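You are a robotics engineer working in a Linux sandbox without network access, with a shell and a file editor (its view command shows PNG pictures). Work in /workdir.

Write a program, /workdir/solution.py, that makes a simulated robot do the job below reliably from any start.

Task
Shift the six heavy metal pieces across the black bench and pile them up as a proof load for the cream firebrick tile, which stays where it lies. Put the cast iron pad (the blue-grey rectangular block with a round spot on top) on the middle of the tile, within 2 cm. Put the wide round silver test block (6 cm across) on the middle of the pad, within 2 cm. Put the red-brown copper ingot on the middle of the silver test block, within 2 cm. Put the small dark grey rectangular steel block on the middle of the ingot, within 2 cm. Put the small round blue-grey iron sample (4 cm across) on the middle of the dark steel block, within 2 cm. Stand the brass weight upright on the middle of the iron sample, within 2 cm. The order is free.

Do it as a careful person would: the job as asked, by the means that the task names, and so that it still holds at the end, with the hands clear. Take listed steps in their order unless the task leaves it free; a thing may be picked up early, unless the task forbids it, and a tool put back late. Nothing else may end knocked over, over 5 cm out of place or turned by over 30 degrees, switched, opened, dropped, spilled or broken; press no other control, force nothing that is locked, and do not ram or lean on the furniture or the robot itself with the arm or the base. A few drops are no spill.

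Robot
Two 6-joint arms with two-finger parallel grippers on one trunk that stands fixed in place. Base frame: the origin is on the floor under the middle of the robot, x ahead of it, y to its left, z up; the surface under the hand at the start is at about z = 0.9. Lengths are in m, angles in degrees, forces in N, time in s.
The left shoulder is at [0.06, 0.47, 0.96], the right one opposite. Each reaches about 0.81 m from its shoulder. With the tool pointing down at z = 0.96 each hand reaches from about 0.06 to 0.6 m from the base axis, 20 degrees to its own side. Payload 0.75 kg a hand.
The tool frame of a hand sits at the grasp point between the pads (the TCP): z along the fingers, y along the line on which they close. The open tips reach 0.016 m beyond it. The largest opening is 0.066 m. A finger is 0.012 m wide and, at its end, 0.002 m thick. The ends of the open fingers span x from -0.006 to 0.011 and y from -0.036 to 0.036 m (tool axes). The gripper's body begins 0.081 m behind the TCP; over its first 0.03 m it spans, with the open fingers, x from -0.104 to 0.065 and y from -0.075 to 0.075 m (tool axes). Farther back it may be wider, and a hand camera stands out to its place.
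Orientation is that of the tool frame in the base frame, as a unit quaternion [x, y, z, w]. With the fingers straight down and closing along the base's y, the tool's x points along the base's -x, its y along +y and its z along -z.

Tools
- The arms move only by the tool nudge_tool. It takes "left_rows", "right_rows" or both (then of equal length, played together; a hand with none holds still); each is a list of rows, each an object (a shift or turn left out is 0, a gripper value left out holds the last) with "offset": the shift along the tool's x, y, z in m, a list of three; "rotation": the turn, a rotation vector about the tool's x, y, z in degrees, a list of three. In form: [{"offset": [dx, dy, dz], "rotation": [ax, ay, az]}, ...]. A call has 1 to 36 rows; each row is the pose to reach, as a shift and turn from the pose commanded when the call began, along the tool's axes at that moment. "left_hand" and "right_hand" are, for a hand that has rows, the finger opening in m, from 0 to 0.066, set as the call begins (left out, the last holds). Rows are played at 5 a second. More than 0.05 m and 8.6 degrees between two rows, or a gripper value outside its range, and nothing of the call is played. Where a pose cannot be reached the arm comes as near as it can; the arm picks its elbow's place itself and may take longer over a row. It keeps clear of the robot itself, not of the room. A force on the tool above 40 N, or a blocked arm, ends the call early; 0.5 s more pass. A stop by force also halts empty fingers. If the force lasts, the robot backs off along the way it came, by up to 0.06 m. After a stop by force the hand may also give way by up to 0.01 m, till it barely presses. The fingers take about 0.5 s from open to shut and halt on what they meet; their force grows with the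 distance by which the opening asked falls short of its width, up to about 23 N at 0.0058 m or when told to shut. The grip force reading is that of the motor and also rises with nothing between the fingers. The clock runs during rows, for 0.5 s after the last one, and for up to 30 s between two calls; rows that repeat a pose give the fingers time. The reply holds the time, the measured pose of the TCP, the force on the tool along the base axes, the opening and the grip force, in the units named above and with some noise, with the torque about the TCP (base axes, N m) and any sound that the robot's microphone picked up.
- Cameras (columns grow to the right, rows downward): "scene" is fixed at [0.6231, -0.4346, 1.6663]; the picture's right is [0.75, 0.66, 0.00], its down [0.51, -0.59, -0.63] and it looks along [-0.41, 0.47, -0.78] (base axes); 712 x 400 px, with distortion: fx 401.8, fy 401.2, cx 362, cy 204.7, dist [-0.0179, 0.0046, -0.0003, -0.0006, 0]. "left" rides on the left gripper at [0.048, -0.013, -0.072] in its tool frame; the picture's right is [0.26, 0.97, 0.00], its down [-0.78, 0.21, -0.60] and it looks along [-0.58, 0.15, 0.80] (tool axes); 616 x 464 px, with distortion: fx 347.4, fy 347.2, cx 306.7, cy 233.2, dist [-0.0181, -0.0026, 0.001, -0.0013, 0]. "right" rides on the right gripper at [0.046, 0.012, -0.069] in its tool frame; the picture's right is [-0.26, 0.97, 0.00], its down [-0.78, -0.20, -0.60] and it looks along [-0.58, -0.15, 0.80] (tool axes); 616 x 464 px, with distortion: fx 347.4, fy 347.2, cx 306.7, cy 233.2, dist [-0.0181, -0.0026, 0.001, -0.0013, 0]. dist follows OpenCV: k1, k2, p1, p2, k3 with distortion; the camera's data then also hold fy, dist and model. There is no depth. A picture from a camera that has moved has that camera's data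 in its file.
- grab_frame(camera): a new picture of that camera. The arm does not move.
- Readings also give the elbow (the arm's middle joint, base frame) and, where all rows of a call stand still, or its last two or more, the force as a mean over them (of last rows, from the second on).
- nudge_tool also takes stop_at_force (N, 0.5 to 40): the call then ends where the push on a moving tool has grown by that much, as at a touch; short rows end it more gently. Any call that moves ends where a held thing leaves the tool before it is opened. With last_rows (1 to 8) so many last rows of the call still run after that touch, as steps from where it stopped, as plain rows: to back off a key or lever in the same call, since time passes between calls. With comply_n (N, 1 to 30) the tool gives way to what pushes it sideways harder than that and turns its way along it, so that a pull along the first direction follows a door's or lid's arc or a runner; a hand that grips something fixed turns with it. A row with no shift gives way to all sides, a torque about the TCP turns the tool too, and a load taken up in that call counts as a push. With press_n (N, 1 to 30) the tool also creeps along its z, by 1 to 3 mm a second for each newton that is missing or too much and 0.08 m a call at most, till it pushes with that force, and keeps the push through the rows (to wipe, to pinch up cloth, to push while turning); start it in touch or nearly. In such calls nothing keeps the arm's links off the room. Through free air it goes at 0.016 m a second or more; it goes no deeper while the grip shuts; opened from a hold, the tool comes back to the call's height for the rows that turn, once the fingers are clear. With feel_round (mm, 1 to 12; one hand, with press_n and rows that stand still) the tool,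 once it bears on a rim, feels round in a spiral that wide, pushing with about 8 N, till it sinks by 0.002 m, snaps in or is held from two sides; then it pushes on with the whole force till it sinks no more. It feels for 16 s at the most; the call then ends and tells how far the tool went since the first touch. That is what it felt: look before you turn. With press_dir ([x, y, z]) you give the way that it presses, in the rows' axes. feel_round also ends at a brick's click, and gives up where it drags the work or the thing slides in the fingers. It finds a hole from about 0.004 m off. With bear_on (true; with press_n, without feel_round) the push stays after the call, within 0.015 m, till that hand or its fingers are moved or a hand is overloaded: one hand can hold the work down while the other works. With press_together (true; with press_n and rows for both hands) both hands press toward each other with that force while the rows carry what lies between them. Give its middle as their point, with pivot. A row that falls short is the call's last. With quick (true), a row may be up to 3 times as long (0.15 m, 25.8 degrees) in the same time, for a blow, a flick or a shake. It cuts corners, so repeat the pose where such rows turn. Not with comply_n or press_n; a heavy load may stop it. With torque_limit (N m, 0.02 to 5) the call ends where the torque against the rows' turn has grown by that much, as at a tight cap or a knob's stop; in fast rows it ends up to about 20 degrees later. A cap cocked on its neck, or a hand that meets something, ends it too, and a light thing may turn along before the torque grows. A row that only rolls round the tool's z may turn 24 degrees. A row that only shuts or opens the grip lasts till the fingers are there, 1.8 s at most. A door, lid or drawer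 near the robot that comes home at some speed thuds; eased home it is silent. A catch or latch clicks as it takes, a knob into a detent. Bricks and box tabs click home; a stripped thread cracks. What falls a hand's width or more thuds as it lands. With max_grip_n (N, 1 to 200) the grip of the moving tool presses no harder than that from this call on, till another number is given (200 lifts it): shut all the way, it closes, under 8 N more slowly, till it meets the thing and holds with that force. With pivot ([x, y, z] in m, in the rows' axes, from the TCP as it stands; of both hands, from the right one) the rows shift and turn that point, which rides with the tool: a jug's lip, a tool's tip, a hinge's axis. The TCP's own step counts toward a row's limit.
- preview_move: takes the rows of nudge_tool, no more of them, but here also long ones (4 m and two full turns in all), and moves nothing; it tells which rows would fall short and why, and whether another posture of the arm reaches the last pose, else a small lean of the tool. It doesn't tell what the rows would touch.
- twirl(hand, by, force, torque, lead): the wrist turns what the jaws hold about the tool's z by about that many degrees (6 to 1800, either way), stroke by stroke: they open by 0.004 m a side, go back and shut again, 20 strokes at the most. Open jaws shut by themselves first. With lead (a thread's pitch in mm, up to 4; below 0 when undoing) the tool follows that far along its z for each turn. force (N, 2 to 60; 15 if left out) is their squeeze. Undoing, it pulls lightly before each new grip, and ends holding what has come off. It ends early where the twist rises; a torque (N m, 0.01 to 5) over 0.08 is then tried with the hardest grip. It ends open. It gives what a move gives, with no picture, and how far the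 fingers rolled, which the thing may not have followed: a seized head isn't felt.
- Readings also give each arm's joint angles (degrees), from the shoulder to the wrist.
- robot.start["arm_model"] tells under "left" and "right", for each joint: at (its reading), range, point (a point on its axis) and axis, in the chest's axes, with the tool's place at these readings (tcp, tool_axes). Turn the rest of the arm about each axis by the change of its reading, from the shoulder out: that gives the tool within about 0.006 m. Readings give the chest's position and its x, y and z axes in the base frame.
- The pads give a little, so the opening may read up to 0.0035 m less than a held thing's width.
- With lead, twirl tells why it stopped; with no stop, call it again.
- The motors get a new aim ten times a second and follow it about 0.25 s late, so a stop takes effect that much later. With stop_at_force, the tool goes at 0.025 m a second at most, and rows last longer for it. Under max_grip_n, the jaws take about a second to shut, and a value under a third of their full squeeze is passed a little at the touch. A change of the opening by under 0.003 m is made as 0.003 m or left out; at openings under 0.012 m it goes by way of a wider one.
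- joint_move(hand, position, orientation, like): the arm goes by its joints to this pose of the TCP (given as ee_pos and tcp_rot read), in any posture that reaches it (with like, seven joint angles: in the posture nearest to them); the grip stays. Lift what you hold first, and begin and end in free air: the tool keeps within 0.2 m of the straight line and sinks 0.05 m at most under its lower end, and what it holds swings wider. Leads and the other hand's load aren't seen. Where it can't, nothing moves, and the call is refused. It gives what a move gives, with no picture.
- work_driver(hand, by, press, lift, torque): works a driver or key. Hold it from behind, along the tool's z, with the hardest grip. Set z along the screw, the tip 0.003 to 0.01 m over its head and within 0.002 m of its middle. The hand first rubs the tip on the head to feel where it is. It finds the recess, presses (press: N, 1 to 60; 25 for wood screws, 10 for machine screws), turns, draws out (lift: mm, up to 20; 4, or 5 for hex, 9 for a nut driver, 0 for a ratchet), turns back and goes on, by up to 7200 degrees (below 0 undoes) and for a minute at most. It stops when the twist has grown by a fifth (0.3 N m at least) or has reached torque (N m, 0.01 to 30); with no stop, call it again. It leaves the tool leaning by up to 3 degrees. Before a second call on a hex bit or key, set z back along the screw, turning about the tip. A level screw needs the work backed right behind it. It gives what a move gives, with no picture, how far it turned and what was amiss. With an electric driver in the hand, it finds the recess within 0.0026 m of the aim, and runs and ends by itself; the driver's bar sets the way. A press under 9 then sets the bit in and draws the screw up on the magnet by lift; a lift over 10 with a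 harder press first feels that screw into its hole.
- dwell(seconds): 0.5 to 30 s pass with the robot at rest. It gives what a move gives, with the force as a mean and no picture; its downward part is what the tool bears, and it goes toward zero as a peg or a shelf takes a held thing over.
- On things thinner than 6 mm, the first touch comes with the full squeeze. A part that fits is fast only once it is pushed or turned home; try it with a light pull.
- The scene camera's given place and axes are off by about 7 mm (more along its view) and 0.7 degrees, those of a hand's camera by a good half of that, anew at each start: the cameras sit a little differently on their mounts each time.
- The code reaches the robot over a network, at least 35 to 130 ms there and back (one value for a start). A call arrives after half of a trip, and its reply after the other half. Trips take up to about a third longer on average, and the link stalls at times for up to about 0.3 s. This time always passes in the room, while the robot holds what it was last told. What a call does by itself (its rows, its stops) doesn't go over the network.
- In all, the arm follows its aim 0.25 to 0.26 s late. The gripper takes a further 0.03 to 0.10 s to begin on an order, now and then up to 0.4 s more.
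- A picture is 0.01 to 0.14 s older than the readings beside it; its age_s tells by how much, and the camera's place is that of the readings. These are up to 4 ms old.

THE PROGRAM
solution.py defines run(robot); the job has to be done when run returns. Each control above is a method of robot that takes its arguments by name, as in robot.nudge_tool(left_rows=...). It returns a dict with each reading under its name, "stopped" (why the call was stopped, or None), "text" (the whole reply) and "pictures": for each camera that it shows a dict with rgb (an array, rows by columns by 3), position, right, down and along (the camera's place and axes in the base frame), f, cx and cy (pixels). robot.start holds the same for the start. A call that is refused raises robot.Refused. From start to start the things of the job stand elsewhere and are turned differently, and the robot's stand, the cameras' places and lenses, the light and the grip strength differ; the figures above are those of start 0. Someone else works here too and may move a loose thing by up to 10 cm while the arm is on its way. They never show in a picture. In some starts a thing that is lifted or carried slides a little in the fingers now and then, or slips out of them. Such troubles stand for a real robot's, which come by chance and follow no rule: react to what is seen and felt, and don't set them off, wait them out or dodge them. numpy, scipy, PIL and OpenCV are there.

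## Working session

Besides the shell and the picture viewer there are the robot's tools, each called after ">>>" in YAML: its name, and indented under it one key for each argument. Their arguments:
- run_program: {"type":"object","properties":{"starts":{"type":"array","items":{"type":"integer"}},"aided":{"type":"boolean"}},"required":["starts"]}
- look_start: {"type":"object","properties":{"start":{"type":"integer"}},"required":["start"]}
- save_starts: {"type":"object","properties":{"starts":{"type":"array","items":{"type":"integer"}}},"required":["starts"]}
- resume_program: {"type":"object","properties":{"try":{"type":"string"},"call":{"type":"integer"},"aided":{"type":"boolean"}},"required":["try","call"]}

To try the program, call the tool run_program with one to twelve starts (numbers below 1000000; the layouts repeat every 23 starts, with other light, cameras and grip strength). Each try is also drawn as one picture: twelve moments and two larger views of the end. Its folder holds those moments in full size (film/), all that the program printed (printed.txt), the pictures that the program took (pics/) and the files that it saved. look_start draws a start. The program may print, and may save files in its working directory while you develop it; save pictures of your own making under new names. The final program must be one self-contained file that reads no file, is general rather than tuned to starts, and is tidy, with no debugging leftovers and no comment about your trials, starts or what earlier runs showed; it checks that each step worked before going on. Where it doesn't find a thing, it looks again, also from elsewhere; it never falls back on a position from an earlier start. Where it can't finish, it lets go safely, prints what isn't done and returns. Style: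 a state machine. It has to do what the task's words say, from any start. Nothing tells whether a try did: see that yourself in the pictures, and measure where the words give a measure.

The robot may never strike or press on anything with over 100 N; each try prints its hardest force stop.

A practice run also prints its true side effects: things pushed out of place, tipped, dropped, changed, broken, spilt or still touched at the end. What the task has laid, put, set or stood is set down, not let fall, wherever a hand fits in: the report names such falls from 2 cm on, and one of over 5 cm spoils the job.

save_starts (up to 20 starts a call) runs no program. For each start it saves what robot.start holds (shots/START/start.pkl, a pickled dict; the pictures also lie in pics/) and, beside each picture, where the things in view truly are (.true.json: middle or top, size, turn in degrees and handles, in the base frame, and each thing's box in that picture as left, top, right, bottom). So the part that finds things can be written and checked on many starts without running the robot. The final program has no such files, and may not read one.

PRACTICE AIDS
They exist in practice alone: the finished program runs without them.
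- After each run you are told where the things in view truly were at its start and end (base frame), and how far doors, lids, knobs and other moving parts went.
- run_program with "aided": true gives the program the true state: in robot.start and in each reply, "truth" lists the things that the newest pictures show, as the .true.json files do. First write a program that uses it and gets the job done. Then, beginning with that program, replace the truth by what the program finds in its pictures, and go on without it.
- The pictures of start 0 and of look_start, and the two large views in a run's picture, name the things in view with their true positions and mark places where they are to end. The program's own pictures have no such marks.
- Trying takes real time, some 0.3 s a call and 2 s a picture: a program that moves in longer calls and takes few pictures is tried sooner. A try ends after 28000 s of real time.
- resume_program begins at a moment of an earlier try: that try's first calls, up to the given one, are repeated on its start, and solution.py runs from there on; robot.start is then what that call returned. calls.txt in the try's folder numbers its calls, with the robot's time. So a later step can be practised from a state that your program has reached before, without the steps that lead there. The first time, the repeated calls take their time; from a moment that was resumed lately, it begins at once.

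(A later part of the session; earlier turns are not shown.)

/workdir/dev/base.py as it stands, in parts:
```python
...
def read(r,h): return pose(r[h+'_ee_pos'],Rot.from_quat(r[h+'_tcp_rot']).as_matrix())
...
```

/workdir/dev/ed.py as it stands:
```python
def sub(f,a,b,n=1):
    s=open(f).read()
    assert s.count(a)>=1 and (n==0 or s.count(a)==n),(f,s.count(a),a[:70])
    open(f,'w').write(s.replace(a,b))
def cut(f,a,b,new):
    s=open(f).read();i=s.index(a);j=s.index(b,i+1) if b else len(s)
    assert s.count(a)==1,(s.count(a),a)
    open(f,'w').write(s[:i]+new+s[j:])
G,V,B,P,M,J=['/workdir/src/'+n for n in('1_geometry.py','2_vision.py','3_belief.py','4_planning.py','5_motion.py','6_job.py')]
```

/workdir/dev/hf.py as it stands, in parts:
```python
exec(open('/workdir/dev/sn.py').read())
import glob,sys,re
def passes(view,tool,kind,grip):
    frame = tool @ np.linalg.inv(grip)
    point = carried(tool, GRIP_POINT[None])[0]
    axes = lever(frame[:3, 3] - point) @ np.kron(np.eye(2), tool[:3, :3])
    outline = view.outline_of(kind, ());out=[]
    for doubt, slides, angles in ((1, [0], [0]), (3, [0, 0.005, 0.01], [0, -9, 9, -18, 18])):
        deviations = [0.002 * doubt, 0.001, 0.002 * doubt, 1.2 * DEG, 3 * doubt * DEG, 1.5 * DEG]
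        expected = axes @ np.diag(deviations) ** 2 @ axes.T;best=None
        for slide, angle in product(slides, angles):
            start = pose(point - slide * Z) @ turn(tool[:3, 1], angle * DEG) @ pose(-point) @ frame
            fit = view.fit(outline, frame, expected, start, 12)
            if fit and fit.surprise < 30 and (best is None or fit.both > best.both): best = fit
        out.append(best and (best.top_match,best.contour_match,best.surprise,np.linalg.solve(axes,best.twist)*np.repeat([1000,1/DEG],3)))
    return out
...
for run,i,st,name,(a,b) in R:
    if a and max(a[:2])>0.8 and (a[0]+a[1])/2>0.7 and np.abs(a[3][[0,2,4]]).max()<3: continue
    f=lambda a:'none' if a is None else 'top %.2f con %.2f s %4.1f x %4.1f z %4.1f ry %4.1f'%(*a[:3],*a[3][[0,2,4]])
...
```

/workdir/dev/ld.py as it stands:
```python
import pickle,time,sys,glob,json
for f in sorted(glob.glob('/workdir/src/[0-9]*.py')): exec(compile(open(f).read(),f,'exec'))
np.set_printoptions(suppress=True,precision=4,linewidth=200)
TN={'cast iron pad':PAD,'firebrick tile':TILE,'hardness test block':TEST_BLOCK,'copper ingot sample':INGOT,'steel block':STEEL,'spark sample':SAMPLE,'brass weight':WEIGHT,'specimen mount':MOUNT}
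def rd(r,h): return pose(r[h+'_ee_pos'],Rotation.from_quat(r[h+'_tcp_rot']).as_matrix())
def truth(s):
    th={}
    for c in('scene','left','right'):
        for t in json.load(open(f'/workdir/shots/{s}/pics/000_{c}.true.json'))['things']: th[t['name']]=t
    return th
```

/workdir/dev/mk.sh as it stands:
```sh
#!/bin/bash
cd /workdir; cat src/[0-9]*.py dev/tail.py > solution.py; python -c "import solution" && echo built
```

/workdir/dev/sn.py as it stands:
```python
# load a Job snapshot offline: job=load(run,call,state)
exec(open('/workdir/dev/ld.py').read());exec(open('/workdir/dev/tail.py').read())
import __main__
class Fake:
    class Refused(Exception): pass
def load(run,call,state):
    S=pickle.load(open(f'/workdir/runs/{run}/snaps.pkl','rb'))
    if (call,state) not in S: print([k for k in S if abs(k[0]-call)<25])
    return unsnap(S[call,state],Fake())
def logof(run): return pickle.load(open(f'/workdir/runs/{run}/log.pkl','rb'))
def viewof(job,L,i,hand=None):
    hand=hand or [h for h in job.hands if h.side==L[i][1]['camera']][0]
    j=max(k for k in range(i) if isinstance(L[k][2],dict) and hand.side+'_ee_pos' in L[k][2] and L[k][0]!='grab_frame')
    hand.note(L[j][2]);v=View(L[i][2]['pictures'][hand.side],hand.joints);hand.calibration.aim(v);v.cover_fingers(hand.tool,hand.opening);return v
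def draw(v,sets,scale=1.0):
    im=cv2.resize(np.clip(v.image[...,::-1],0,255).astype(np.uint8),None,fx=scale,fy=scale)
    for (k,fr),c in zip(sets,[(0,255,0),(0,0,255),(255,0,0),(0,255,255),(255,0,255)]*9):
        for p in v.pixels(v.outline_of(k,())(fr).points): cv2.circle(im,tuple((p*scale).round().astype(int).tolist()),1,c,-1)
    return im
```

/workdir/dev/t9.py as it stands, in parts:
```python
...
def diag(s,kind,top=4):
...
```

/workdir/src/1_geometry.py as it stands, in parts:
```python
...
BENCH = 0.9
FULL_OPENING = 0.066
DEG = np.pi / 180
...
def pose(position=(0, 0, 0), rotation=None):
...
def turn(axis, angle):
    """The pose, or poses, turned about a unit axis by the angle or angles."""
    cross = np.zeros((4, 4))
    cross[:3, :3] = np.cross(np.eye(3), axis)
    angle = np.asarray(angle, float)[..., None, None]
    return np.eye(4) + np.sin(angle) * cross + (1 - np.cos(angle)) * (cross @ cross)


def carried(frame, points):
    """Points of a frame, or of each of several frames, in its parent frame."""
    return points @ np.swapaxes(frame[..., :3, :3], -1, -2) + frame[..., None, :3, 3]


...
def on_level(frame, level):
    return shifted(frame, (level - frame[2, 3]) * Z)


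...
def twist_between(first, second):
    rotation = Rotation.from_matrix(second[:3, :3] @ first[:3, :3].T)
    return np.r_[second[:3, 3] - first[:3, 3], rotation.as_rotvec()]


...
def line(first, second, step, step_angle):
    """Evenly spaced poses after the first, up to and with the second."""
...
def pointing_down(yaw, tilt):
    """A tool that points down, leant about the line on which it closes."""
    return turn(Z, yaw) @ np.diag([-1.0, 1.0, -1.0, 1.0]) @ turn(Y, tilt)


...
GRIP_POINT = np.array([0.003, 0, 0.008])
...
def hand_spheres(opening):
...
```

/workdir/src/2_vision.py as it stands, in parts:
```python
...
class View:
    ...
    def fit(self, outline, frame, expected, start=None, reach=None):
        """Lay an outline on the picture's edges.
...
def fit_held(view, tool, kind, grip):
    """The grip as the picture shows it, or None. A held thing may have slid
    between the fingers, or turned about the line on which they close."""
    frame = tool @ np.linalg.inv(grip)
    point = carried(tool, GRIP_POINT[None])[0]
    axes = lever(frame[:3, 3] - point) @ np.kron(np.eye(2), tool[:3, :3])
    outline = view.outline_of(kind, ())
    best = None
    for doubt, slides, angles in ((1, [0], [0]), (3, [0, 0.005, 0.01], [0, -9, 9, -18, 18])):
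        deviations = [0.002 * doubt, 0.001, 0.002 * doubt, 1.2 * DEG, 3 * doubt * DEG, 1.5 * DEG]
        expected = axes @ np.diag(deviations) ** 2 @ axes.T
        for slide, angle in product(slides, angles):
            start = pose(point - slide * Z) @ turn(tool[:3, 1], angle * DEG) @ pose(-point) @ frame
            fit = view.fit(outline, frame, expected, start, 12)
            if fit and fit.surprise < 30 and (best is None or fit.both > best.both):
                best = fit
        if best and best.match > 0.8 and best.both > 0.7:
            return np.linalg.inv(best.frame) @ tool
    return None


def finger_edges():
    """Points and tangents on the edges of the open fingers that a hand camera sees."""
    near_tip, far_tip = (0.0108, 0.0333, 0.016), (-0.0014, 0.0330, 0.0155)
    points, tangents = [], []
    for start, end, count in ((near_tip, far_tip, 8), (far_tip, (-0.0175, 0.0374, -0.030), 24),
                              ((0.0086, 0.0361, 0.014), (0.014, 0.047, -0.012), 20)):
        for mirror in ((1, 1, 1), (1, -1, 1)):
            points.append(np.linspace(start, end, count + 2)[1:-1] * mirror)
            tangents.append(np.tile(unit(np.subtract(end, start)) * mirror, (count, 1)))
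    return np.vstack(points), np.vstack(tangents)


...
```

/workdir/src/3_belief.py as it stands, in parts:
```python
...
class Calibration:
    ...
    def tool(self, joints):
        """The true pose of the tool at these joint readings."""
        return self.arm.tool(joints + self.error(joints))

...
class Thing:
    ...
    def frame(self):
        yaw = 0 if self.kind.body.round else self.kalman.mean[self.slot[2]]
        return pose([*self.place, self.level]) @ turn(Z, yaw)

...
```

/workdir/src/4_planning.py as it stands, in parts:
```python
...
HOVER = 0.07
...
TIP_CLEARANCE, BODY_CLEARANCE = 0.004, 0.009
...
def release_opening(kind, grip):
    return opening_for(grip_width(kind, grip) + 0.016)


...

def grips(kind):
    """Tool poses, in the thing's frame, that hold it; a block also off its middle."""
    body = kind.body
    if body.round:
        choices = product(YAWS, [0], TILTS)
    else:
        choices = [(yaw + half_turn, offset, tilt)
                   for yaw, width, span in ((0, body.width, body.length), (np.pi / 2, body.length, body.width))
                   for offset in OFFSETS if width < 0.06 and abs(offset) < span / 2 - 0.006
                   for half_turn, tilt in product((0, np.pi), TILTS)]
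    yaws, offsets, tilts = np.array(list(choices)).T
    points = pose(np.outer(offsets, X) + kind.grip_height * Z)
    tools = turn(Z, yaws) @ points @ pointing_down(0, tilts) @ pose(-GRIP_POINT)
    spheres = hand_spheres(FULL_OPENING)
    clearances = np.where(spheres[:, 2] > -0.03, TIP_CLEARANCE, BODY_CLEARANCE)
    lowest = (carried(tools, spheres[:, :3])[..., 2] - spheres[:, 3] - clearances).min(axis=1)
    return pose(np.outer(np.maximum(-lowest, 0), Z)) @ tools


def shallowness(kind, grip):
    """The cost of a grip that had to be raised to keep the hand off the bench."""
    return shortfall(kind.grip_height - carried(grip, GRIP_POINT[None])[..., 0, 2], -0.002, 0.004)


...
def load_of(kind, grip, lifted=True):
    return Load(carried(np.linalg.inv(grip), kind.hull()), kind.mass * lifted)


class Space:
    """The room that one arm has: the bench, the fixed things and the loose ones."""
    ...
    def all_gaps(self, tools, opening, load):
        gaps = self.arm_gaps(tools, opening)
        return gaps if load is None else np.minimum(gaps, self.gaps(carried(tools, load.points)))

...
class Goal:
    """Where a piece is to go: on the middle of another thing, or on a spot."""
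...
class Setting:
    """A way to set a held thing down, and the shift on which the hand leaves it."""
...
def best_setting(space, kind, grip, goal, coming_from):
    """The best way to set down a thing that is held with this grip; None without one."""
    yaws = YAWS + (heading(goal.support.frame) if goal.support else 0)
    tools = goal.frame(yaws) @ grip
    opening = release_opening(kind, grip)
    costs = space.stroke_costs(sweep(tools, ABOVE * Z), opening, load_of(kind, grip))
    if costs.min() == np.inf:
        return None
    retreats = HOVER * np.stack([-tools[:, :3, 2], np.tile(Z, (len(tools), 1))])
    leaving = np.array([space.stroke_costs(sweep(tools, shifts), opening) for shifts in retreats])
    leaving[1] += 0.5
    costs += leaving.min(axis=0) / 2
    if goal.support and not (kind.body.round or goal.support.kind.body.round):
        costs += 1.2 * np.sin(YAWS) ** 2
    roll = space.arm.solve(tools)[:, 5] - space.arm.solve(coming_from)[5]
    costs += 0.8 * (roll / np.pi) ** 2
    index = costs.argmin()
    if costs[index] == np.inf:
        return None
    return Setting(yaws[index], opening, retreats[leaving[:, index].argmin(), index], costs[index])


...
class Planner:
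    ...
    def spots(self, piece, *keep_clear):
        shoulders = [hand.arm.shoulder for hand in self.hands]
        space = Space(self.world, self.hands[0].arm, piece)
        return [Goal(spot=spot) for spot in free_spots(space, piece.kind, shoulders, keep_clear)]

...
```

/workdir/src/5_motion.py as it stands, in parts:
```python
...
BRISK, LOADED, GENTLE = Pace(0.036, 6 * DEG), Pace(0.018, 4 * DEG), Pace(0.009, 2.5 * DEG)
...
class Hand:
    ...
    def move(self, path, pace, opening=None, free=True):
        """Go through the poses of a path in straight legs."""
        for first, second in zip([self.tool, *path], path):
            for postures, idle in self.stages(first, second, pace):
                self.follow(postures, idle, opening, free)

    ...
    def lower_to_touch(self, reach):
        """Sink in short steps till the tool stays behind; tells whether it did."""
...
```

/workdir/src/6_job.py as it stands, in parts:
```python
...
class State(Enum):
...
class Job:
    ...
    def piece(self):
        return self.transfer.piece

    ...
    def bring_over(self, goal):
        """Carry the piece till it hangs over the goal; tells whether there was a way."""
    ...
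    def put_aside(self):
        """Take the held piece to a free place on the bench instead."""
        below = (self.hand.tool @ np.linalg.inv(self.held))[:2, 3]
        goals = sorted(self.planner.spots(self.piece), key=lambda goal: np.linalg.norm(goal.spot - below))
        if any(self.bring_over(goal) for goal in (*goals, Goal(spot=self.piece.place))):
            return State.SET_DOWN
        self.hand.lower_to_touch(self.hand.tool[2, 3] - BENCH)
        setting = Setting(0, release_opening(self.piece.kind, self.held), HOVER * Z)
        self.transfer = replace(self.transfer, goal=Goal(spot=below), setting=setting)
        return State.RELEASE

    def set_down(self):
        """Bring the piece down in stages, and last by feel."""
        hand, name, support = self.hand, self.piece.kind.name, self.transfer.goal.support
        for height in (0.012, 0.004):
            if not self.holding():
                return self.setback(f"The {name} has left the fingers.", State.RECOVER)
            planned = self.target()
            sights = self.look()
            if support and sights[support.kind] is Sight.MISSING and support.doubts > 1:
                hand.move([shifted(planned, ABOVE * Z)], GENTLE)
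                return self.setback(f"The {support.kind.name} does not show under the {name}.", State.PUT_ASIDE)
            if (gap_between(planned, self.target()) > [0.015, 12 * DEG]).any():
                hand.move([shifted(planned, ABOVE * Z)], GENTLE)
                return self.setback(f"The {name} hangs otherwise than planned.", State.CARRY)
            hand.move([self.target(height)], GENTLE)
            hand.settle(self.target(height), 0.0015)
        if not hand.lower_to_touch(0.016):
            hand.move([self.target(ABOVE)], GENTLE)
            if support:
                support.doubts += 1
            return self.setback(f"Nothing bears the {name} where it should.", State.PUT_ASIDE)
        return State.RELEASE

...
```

```bash
cd /workdir && sed -i 's/fit = view.fit(outline, frame, expected, start, 12)/fit = view.fit(outline, frame, expected, start, 12 if doubt>1 else 5)/; s/if a and max(a\[:2\])>0.8 and (a\[0\]+a\[1\])\/2>0.7 and np.abs(a\[3\]\[\[0,2,4\]\]).max()<3: continue/if a and max(a[:2])>0.8 and (a[0]+a[1])\/2>0.7 and np.abs((a[3]-b[3])[[0,2,4]]*[1,1,.5]).max()<1.5: continue/' dev/hf.py; export OMP_NUM_THREADS=1 OPENBLAS_NUM_THREADS=1; python dev/hf.py
```

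```text
start11 136 set_ silver tes top 0.36 con 0.27 s  0.9 x  0.3 z  1.3 ry -0.4 | top 0.98 con 0.93 s  0.9 x  2.0 z  5.4 ry -0.1
start11 223 lift steel bloc top 0.98 con 0.83 s  0.1 x  0.1 z  0.1 ry  0.4 | top 1.00 con 0.83 s  1.0 x  0.6 z  2.9 ry  7.2
start11 249 lift iron sampl top 0.72 con 0.48 s  4.5 x  0.6 z -2.0 ry  5.2 | top 0.88 con 0.63 s  0.0 x -0.6 z -0.2 ry -1.1
start11 306 lift brass weig top 0.78 con 0.66 s  0.4 x  0.2 z  0.4 ry  1.0 | top 0.79 con 0.64 s  0.3 x  0.2 z  0.3 ry  1.1
start12 113 set_ silver tes top 0.97 con 0.97 s  0.1 x -0.1 z  0.4 ry -0.4 | top 0.93 con 0.93 s  0.5 x -1.0 z  0.2 ry  4.1
start12 232 lift brass weig top 0.80 con 0.62 s  0.3 x -0.2 z -0.0 ry  1.1 | top 0.76 con 0.73 s  0.2 x -0.8 z  1.8 ry -0.9
start12 235 set_ brass weig top 0.76 con 0.60 s  0.2 x -0.3 z -0.0 ry  0.7 | top 0.73 con 0.68 s  4.9 x -1.4 z  0.8 ry -2.9
start14 142 lift copper ing top 0.76 con 0.76 s  0.5 x -0.4 z  0.3 ry -0.4 | top 0.91 con 0.91 s  0.6 x -0.3 z -0.2 ry  0.6
start20 365 lift brass weig top 0.74 con 0.74 s  1.1 x -0.4 z  0.4 ry -1.6 | top 0.86 con 0.71 s  0.5 x  0.1 z -0.2 ry  0.2
start21 173 lift steel bloc top 0.75 con 0.75 s  2.0 x -0.3 z  0.5 ry  1.6 | top 0.80 con 0.80 s  1.7 x -0.3 z  0.6 ry  2.0
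start21 344 lift brass weig top 0.74 con 0.70 s  0.6 x  0.5 z -0.3 ry  1.5 | top 0.88 con 0.72 s  0.2 x -0.4 z  0.6 ry -1.3
start15 219 lift brass weig top 0.78 con 0.72 s  0.9 x -0.1 z  0.3 ry -0.9 | top 0.83 con 0.73 s  0.4 x -0.0 z  0.3 ry -0.8
start15 222 set_ brass weig top 0.73 con 0.68 s  0.1 x -0.1 z -0.2 ry -0.4 | top 0.81 con 0.75 s  0.0 x -0.1 z -0.1 ry -0.2
start16 71 set_ cast iron  top 0.16 con 0.23 s  0.5 x -0.1 z -0.8 ry  1.2 | top 0.71 con 0.96 s  0.6 x  1.7 z  4.1 ry -0.7
start16 167 set_ copper ing top 0.59 con 0.59 s  0.8 x -1.3 z  0.6 ry -0.2 | top 0.96 con 0.96 s  0.8 x -1.8 z  4.7 ry  0.3
start16 256 lift iron sampl top 0.77 con 0.64 s  0.0 x -0.1 z  0.3 ry  0.2 | top 0.76 con 0.65 s  0.0 x -0.2 z  0.3 ry  0.3
start17 235 lift brass weig top 0.79 con 0.80 s  2.5 x -0.7 z  0.5 ry -0.1 | top 0.81 con 0.77 s  1.2 x -0.6 z  0.6 ry  1.0
start18 66 lift copper ing top 0.92 con 0.92 s  0.1 x -0.0 z -0.4 ry -0.2 | top 0.98 con 0.95 s  3.2 x  3.4 z  4.2 ry 11.3
start18 69 set_ copper ing top 0.88 con 0.99 s  0.1 x  0.1 z -0.2 ry  0.2 | top 0.95 con 0.93 s  3.6 x  3.7 z  3.9 ry 11.8
start18 168 lift steel bloc top 0.15 con 0.15 s  1.2 x -0.8 z  1.3 ry -0.2 | top 0.30 con 0.19 s 10.5 x -4.9 z  7.6 ry 23.4
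start18 179 set_ steel bloc top 0.78 con 0.75 s  0.8 x -0.3 z -0.3 ry  0.8 | top 0.86 con 0.86 s  2.0 x -0.3 z -0.7 ry -2.0
start18 286 lift brass weig top 0.73 con 0.69 s  0.6 x -0.4 z  0.7 ry  0.4 | top 0.81 con 0.69 s  0.5 x -0.6 z  0.2 ry -3.6
start18 291 set_ brass weig top 0.76 con 0.61 s  0.7 x  0.2 z -0.2 ry  0.9 | top 0.81 con 0.66 s  0.7 x  0.2 z -0.2 ry  0.9
start19 67 set_ cast iron  top 0.58 con 0.59 s  2.0 x -0.0 z  2.6 ry -0.4 | top 0.88 con 0.89 s  2.3 x -0.1 z  7.5 ry -2.4
start19 233 lift brass weig top 0.74 con 0.64 s  2.4 x -1.5 z  0.9 ry -2.6 | top 0.65 con 0.71 s  1.3 x -1.5 z  2.0 ry  1.0
195
```

```bash
cd /workdir && ls runs/011_start3 | head -20; cat dev/pics.py; python - <<'E'
import pickle,numpy as np,cv2
ims=[]
for run,calls in(('011_start3',(161,184,188)),('011_start8',(140,144,148))):
    L=pickle.load(open(f'runs/{run}/log.pkl','rb'))
    ims.append(np.hstack([np.asarray(L[c][2]['pictures'][L[c][1]['camera']]['rgb'])[...,::-1] for c in calls]))
cv2.imwrite('dev/m1.png',np.vstack(ims))
E
```

```text
calls.txt
film
film.png
lag.pkl
log.pkl
pics
printed.txt
snaps.pkl
solution.py
trace.txt
import sys,pickle,cv2,numpy as np,glob
d=glob.glob('/workdir/runs/'+sys.argv[1])[0];L=pickle.load(open(d+'/log.pkl','rb'));a=list(map(int,sys.argv[2:]))
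idx=[i for i in (range(a[0],-a[1]+1) if len(a)==2 and a[1]<0 else a) if L[i][0]=='grab_frame']
ims=[];sc=1 if len(idx)<=4 else .62
for i in idx:
    c=L[i][1]['camera'];im=cv2.resize(np.array(L[i][2]['pictures'][c]['rgb'])[...,::-1],None,fx=sc,fy=sc,interpolation=cv2.INTER_AREA);cv2.putText(im,'%d %s'%(i,c[0]),(4,18),0,.6,(0,255,255),2);ims.append(im)
n=2 if len(idx)<=4 else 3 if len(idx)<=6 else 4
while len(ims)%n: ims.append(0*ims[0])
cv2.imwrite('/workdir/dev/m1.png',np.vstack([np.hstack(ims[i:i+n]) for i in range(0,len(ims),n)]))
```

View /workdir/dev/m1.png

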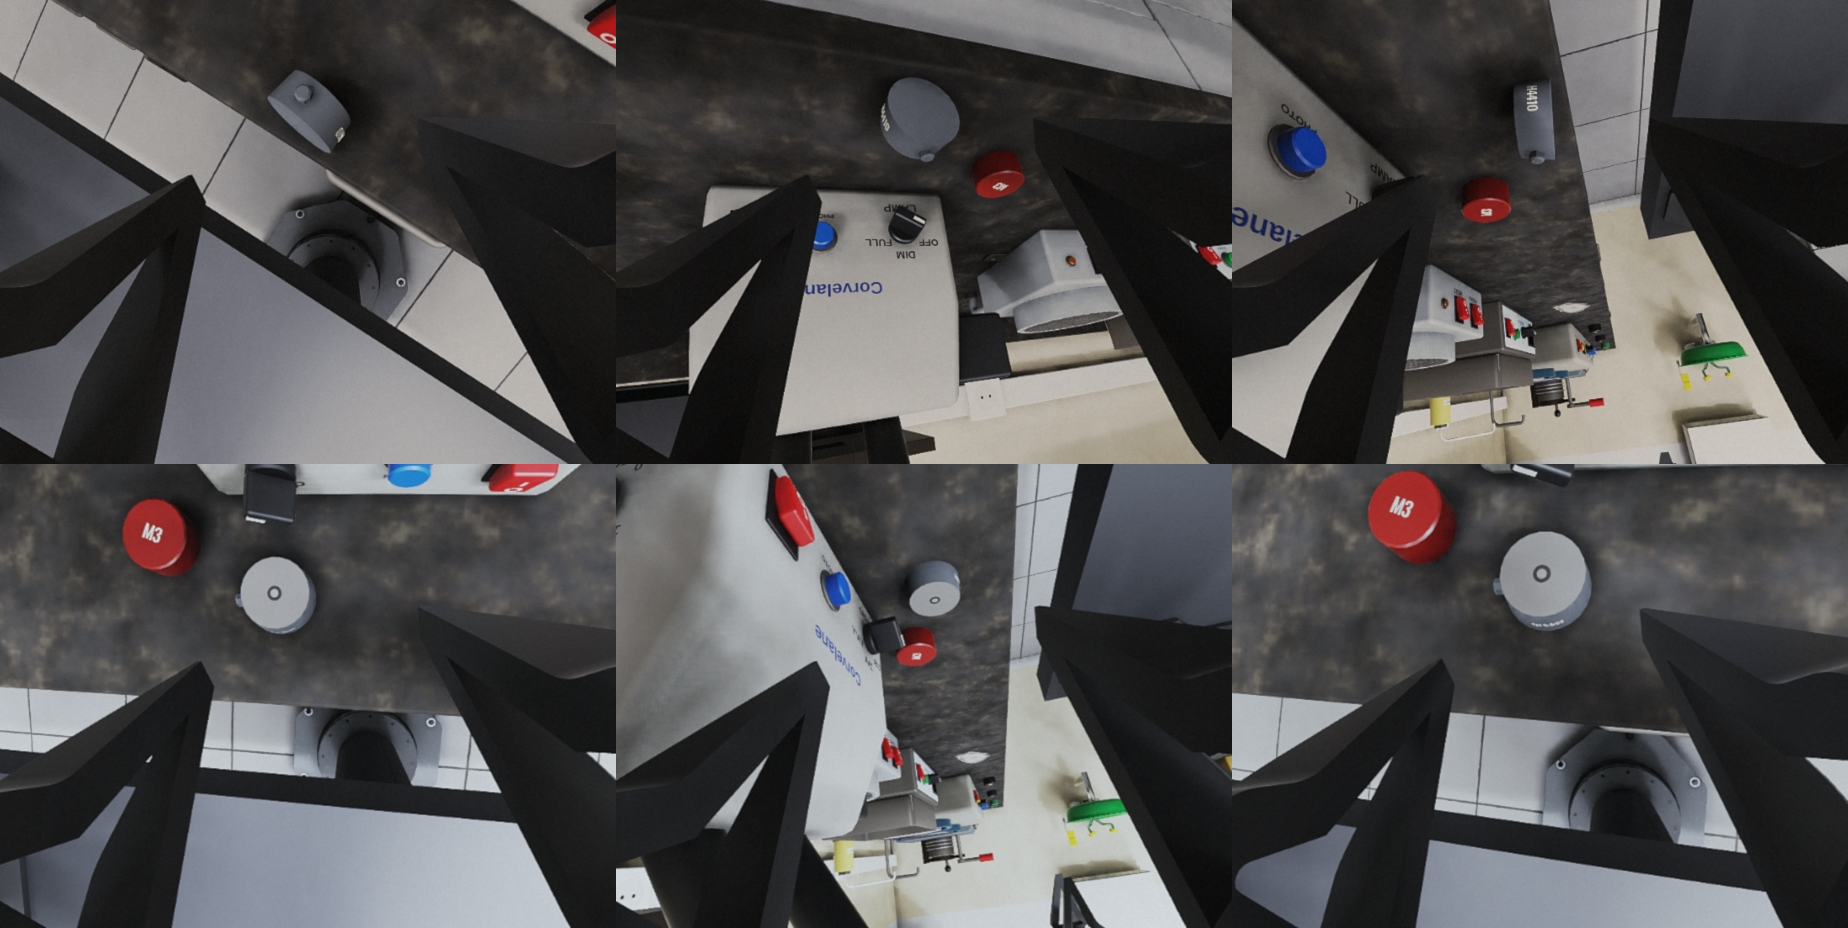

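```bash
cd /workdir && python - <<'E'
exec(open('dev/ed.py').read())
cut(V,"    best = None\n    for doubt, slides, angles","def finger_edges","""    for doubt, reach, slides, angles in ((1, 5, [0], [0]), (3, 12, [0, 0.005, 0.01], [0, -9, 9, -18, 18])):
        deviations = [0.002 * doubt, 0.001, 0.002 * doubt, 1.2 * DEG, 3 * doubt * DEG, 1.5 * DEG]
        expected = axes @ np.diag(deviations) ** 2 @ axes.T
        starts = [pose(point - slide * Z) @ turn(tool[:3, 1], angle * DEG) @ pose(-point) @ frame
                  for slide, angle in product(slides, angles)]
        fits = [view.fit(outline, frame, expected, start, reach) for start in starts]
        best = max(filter(None, fits), key=lambda fit: fit.both - fit.surprise / 25, default=None)
        if best and best.match > 0.8 and best.both > 0.7 and best.surprise < 30:
            return np.linalg.inv(best.frame) @ tool
    return None


""")
cut(P,"    tools = turn(Z, yaws) @ points @ pointing_down(0, tilts)","def shallowness","""    return raised(turn(Z, yaws) @ points @ pointing_down(0, tilts) @ pose(-GRIP_POINT))


""")
sub(P,"def grips(kind):",'''def raised(grip):
    """The grip or grips, so much higher that the hand stays off what the thing stands on."""
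    spheres = hand_spheres(FULL_OPENING)
    clearances = np.where(spheres[:, 2] > -0.03, TIP_CLEARANCE, BODY_CLEARANCE)
    lowest = (carried(grip, spheres[:, :3])[..., 2] - spheres[:, 3] - clearances).min(axis=-1)
    return pose(np.maximum(-lowest, 0)[..., None] * Z) @ grip


def grips(kind):''')
sub(P,"    tools = goal.frame(yaws) @ grip\n","    tools = goal.frame(yaws) @ raised(grip)\n")
cut(J,'        below = (self.hand.tool @ np.linalg.inv(self.held))[:2, 3]','    def set_down','''        hand, kind = self.hand, self.piece.kind
        below = (hand.tool @ np.linalg.inv(self.held))[:2, 3]
        goals = sorted(self.planner.spots(self.piece), key=lambda goal: np.linalg.norm(goal.spot - below))
        if any(self.bring_over(goal) for goal in (*goals, Goal(spot=self.piece.place))):
            return State.SET_DOWN
        descent = line(hand.tool, on_level(hand.tool, BENCH), 0.002, DEG)
        gaps = Space(self.world, hand.arm).all_gaps(descent, hand.opening, load_of(kind, self.held))
        hand.move([descent[np.argmax(gaps.min(axis=1) < 0.005)]], GENTLE)
        hand.lower_to_touch(0.03)
        setting = Setting(0, release_opening(kind, self.held), HOVER * Z)
        self.transfer = replace(self.transfer, goal=Goal(spot=below), setting=setting)
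        return State.RELEASE

''')
E
bash dev/mk.sh; export OMP_NUM_THREADS=1 OPENBLAS_NUM_THREADS=1; python - <<'E'
exec(open('/workdir/dev/sn.py').read())
job=load('019_start10',175,'lift');L=logof('019_start10');v=viewof(job,L,176)
g=fit_held(v,job.hand.tool,job.piece.kind,job.held);print(twist_between(g,job.held)*np.repeat([1000,57],3))
job=load('019_start10',177,'carry');print(best_setting(Space(job.world,job.hand.arm),job.piece.kind,job.held,job.transfer.goal,job.hand.tool))
E
```

```text
built
[(151, 'carry'), (153, 'set_down'), (161, 'release'), (164, 'choose'), (164, 'approach'), (173, 'grip'), (174, 'lift'), (176, 'carry'), (176, 'put_aside'), (177, 'release'), (180, 'choose'), (180, 'approach'), (186, 'grip'), (187, 'lift'), (189, 'carry'), (190, 'set_down'), (197, 'release')]
Traceback (most recent call last):
  File "<stdin>", line 2, in <module>
  File "<string>", line 9, in load
KeyError: (175, 'lift')
```

```bash
cd /workdir && export OMP_NUM_THREADS=1 OPENBLAS_NUM_THREADS=1; python - <<'E'
exec(open('/workdir/dev/sn.py').read())
job=load('019_start10',174,'lift');L=logof('019_start10');v=viewof(job,L,176)
g=fit_held(v,job.hand.tool,job.piece.kind,job.held);print(twist_between(g,job.held)*np.repeat([1000,57],3))
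job=load('019_start10',176,'carry');print(best_setting(Space(job.world,job.hand.arm),job.piece.kind,job.held,job.transfer.goal,job.hand.tool))
E
```

```text
[-0.1 -0.1  0.3  0.  -0.1 -0. ]
Setting(yaw=np.float64(0.0), opening=0.058103969754253304, retreat=array([-0. ,  0. ,  0.1]), cost=np.float64(0.056287049948488314))
```

>>> run_program:
  starts: [23,24,25,26,27,28,29,30,31,32,33,34]

```text
start 23: the program ran to its end; ended at 446 s after 250 calls; force stops 0; side effects: none; picture: runs/020_start23/film.png
truly, at the start (base frame, m): cast iron pad middle [0.412, -0.193, 0.91], turned -90.0 degrees; firebrick tile middle [0.321, -0.069, 0.916], turned -81.0 degrees; hardness test block middle [0.303, 0.068, 0.907], turned 17.0 degrees; copper ingot sample middle [0.505, -0.175, 0.911], turned -90.0 degrees; steel block middle [0.293, 0.151, 0.912], turned 116.0 degrees; spark sample middle [0.294, 0.227, 0.909], turned -76.0 degrees; brass weight middle [0.579, -0.095, 0.929], turned -21.0 degrees; microscope lamp knob middle [0.379, 0.16, 0.94], turned to 0.0 degrees (shut 0.0, open 120.0); metallurgical microscope photo button middle [0.385, 0.098, 0.946], slid to -0.0 (shut 0.0, open 0.004); specimen mount middle [0.32, 0.295, 0.91], turned -110.0 degrees; focus knob middle [0.46, 0.01, 0.948], turned to 0.0 degrees (shut 0.0, open 270.0); objective turret middle [0.617, 0.108, 1.017], turned to 0.0 degrees (shut 0.0, open 120.0); specimen dryer heat switch middle [0.455, 0.42, 0.943], turned to -0.0 degrees (shut 0.0, open 24.0); specimen dryer power switch middle [0.455, 0.47, 0.943], turned to -0.0 degrees (shut 0.0, open 24.0); dishes drawer middle [0.515, 0.07, 0.764], slid to 0.0 (shut 0.0, open 0.44)
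truly, at the end (base frame, m): cast iron pad middle [0.32, -0.069, 0.942], turned -82.0 degrees; firebrick tile middle [0.321, -0.069, 0.916], turned -81.0 degrees; hardness test block middle [0.32, -0.068, 0.959], turned 10.0 degrees; copper ingot sample middle [0.32, -0.068, 0.978], turned -75.0 degrees; steel block middle [0.32, -0.067, 1.001], turned 45.0 degrees; spark sample middle [0.32, -0.069, 1.023], turned -91.0 degrees; brass weight middle [0.32, -0.069, 1.061], turned 9.0 degrees; specimen dryer power switch middle [0.455, 0.47, 0.943], turned to -0.0 degrees (shut 0.0, open 24.0); ultrasonic bath power switch middle [0.444, 0.597, 0.945], turned to -0.0 degrees (shut 0.0, open 24.0); specimen dryer heat switch middle [0.455, 0.42, 0.943], turned to -0.0 degrees (shut 0.0, open 24.0); specimen mount middle [0.32, 0.295, 0.91], turned -110.0 degrees; bath timer knob middle [0.438, 0.695, 0.943], turned to 0.0 degrees (shut 0.0, open 120.0)
truly, parts that move: microscope lamp knob turns from 0 (shut) to 120 (open) degrees: 0 at the start, 0 to 0 on the way, 0 at the end; metallurgical microscope photo button slides from 0 (shut) to 4 (open) mm: -0 at the start, -0 to -0 on the way, -0 at the end; focus knob turns from 0 (shut) to 270 (open) degrees: 0 at the start, 0 to 0 on the way, 0 at the end; objective turret turns from 0 (shut) to 120 (open) degrees: 0 at the start, 0 to 0 on the way, 0 at the end; specimen dryer heat switch turns from 0 (shut) to 24 (open) degrees: -0 at the start, -0 to -0 on the way, -0 at the end; specimen dryer power switch turns from 0 (shut) to 24 (open) degrees: -0 at the start, -0 to -0 on the way, -0 at the end; dishes drawer slides from 0 (shut) to 440 (open) mm: 0 at the start, 0 to 0 on the way, 0 at the end; metallurgical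 microscope power switch turns from 0 (shut) to 24 (open) degrees: -0 at the start, -0 to -0 on the way, -0 at the end
The cast iron pad lies elsewhere than planned.
The cast iron pad lies elsewhere than planned.
A move has ended early: stopped in row 9 (right hand): the held thing left the tool; the commanded pose is now the measured one
The cast iron pad has slipped out.
The pile is complete.

start 24: the program ran to its end; ended at 415 s after 224 calls; force stops 0; side effects: none; picture: runs/020_start24/film.png
truly, at the start (base frame, m): cast iron pad middle [0.322, -0.255, 0.91], turned -90.0 degrees; firebrick tile middle [0.319, -0.117, 0.916], turned -141.0 degrees; hardness test block middle [0.3, 0.028, 0.907], turned -4.0 degrees; copper ingot sample middle [0.517, -0.296, 0.911], turned -90.0 degrees; steel block middle [0.329, 0.109, 0.912], turned 179.0 degrees; spark sample middle [0.356, 0.17, 0.909], turned 108.0 degrees; brass weight middle [0.487, -0.185, 0.929], turned 72.0 degrees; metallurgical microscope photo button middle [0.384, 0.048, 0.946], slid to -0.0 (shut 0.0, open 0.004); microscope lamp knob middle [0.379, 0.11, 0.94], turned to 0.0 degrees (shut 0.0, open 120.0); metallurgical microscope power switch middle [0.385, 0.0, 0.941], turned to -0.0 degrees (shut 0.0, open 24.0); focus knob middle [0.46, -0.04, 0.948], turned to 0.0 degrees (shut 0.0, open 270.0); specimen mount middle [0.32, 0.258, 0.91], turned -110.0 degrees; objective turret middle [0.617, 0.058, 1.017], turned to 0.0 degrees (shut 0.0, open 120.0); specimen dryer heat switch middle [0.455, 0.37, 0.943], turned to -0.0 degrees (shut 0.0, open 24.0); dishes drawer middle [0.515, 0.02, 0.764], slid to 0.0 (shut 0.0, open 0.44)
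truly, at the end (base frame, m): cast iron pad middle [0.318, -0.116, 0.942], turned 24.0 degrees; firebrick tile middle [0.319, -0.117, 0.916], turned -141.0 degrees; hardness test block middle [0.32, -0.116, 0.959], turned -11.0 degrees; copper ingot sample middle [0.32, -0.115, 0.978], turned -59.0 degrees; steel block middle [0.319, -0.114, 1.001], turned 121.0 degrees; spark sample middle [0.321, -0.115, 1.023], turned 109.0 degrees; brass weight middle [0.321, -0.115, 1.061], turned 87.0 degrees; ultrasonic bath power switch middle [0.444, 0.547, 0.945], turned to -0.0 degrees (shut 0.0, open 24.0); specimen dryer power switch middle [0.455, 0.42, 0.943], turned to -0.0 degrees (shut 0.0, open 24.0); bath timer knob middle [0.438, 0.645, 0.943], turned to 0.0 degrees (shut 0.0, open 120.0); specimen dryer heat switch middle [0.455, 0.37, 0.943], turned to -0.0 degrees (shut 0.0, open 24.0); specimen mount middle [0.32, 0.258, 0.91], turned -110.0 degrees
truly, parts that move: metallurgical microscope photo button slides from 0 (shut) to 4 (open) mm: -0 at the start, -0 to -0 on the way, -0 at the end; microscope lamp knob turns from 0 (shut) to 120 (open) degrees: 0 at the start, 0 to 0 on the way, 0 at the end; metallurgical microscope power switch turns from 0 (shut) to 24 (open) degrees: -0 at the start, -0 to -0 on the way, -0 at the end; focus knob turns from 0 (shut) to 270 (open) degrees: 0 at the start, 0 to 0 on the way, 0 at the end; objective turret turns from 0 (shut) to 120 (open) degrees: 0 at the start, 0 to 0 on the way, 0 at the end; specimen dryer heat switch turns from 0 (shut) to 24 (open) degrees: -0 at the start, -0 to -0 on the way, -0 at the end; dishes drawer slides from 0 (shut) to 440 (open) mm: 0 at the start, 0 to 0 on the way, 0 at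 the end; dryer fan turns from 0 (shut) to 360 (open) degrees: 0 at the start, 0 to 0 on the way, 0 at the end
The pile is complete.

start 25: the program ran to its end; ended at 497 s after 261 calls; force stops 0; side effects: none; picture: runs/020_start25/film.png
truly, at the start (base frame, m): cast iron pad middle [0.349, -0.271, 0.91], turned -90.0 degrees; firebrick tile middle [0.336, -0.125, 0.916], turned -37.0 degrees; hardness test block middle [0.356, 0.0, 0.907], turned -90.0 degrees; copper ingot sample middle [0.475, -0.282, 0.911], turned -90.0 degrees; steel block middle [0.356, 0.149, 0.912], turned 96.0 degrees; spark sample middle [0.297, 0.168, 0.909], turned -175.0 degrees; brass weight middle [0.576, -0.257, 0.929], turned 86.0 degrees; metallurgical microscope photo button middle [0.384, 0.098, 0.946], slid to -0.0 (shut 0.0, open 0.004); metallurgical microscope power switch middle [0.385, 0.05, 0.941], turned to -0.0 degrees (shut 0.0, open 24.0); microscope lamp knob middle [0.379, 0.16, 0.94], turned to 0.0 degrees (shut 0.0, open 120.0); focus knob middle [0.46, 0.01, 0.948], turned to 0.0 degrees (shut 0.0, open 270.0); specimen mount middle [0.361, 0.23, 0.91], turned -110.0 degrees; objective turret middle [0.617, 0.108, 1.017], turned to 0.0 degrees (shut 0.0, open 120.0); dishes drawer middle [0.515, 0.07, 0.764], slid to 0.0 (shut 0.0, open 0.44); specimen dryer heat switch middle [0.455, 0.42, 0.943], turned to -0.0 degrees (shut 0.0, open 24.0)
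truly, at the end (base frame, m): cast iron pad middle [0.336, -0.124, 0.942], turned -36.0 degrees; firebrick tile middle [0.336, -0.125, 0.916], turned -37.0 degrees; hardness test block middle [0.337, -0.124, 0.959], turned -111.0 degrees; copper ingot sample middle [0.337, -0.123, 0.978], turned -75.0 degrees; steel block middle [0.338, -0.123, 1.001], turned 105.0 degrees; spark sample middle [0.34, -0.123, 1.023], turned 170.0 degrees; brass weight middle [0.34, -0.123, 1.061], turned 116.0 degrees; specimen dryer power switch middle [0.455, 0.47, 0.943], turned to -0.0 degrees (shut 0.0, open 24.0); specimen dryer heat switch middle [0.455, 0.42, 0.943], turned to -0.0 degrees (shut 0.0, open 24.0); dryer fan middle [0.55, 0.43, 0.982], turned to 0.0 degrees (shut 0.0, open 360.0); specimen mount middle [0.361, 0.23, 0.91], turned -110.0 degrees; microscope lamp knob middle [0.379, 0.16, 0.94], turned to -0.0 degrees (shut 0.0, open 120.0)
truly, parts that move: metallurgical microscope photo button slides from 0 (shut) to 4 (open) mm: -0 at the start, -0 to -0 on the way, -0 at the end; metallurgical microscope power switch turns from 0 (shut) to 24 (open) degrees: -0 at the start, -0 to -0 on the way, -0 at the end; microscope lamp knob turns from 0 (shut) to 120 (open) degrees: 0 at the start, 0 to 0 on the way, -0 at the end; focus knob turns from 0 (shut) to 270 (open) degrees: 0 at the start, 0 to 0 on the way, 0 at the end; objective turret turns from 0 (shut) to 120 (open) degrees: 0 at the start, 0 to 0 on the way, 0 at the end; dishes drawer slides from 0 (shut) to 440 (open) mm: 0 at the start, 0 to 0 on the way, 0 at the end; specimen dryer heat switch turns from 0 (shut) to 24 (open) degrees: -0 at the start, -0 to -0 on the way, -0 at the end; specimen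 dryer power switch turns from 0 (shut) to 24 (open) degrees: -0 at the start, -0 to -0 on the way, -0 at the end
The silver test block does not show where it is expected.
The pile is complete.

start 26: the program ran to its end; ended at 507 s after 260 calls; force stops 0; side effects: none; picture: runs/020_start26/film.png
truly, at the start (base frame, m): cast iron pad middle [0.448, -0.244, 0.91], turned -90.0 degrees; firebrick tile middle [0.328, -0.115, 0.916], turned -40.0 degrees; hardness test block middle [0.344, 0.0, 0.907], turned -90.0 degrees; copper ingot sample middle [0.441, -0.148, 0.911], turned -90.0 degrees; steel block middle [0.336, 0.092, 0.912], turned 179.0 degrees; spark sample middle [0.289, 0.152, 0.909], turned 3.0 degrees; brass weight middle [0.531, -0.18, 0.929], turned -92.0 degrees; metallurgical microscope photo button middle [0.384, 0.098, 0.946], slid to -0.0 (shut 0.0, open 0.004); microscope lamp knob middle [0.379, 0.16, 0.94], turned to 0.0 degrees (shut 0.0, open 120.0); metallurgical microscope power switch middle [0.385, 0.05, 0.941], turned to -0.0 degrees (shut 0.0, open 24.0); specimen mount middle [0.349, 0.23, 0.91], turned -110.0 degrees; focus knob middle [0.46, 0.01, 0.948], turned to 0.0 degrees (shut 0.0, open 270.0); objective turret middle [0.617, 0.108, 1.017], turned to 0.0 degrees (shut 0.0, open 120.0); specimen dryer heat switch middle [0.455, 0.42, 0.943], turned to -0.0 degrees (shut 0.0, open 24.0); dishes drawer middle [0.515, 0.07, 0.764], slid to 0.0 (shut 0.0, open 0.44); specimen dryer power switch middle [0.455, 0.47, 0.943], turned to -0.0 degrees (shut 0.0, open 24.0)
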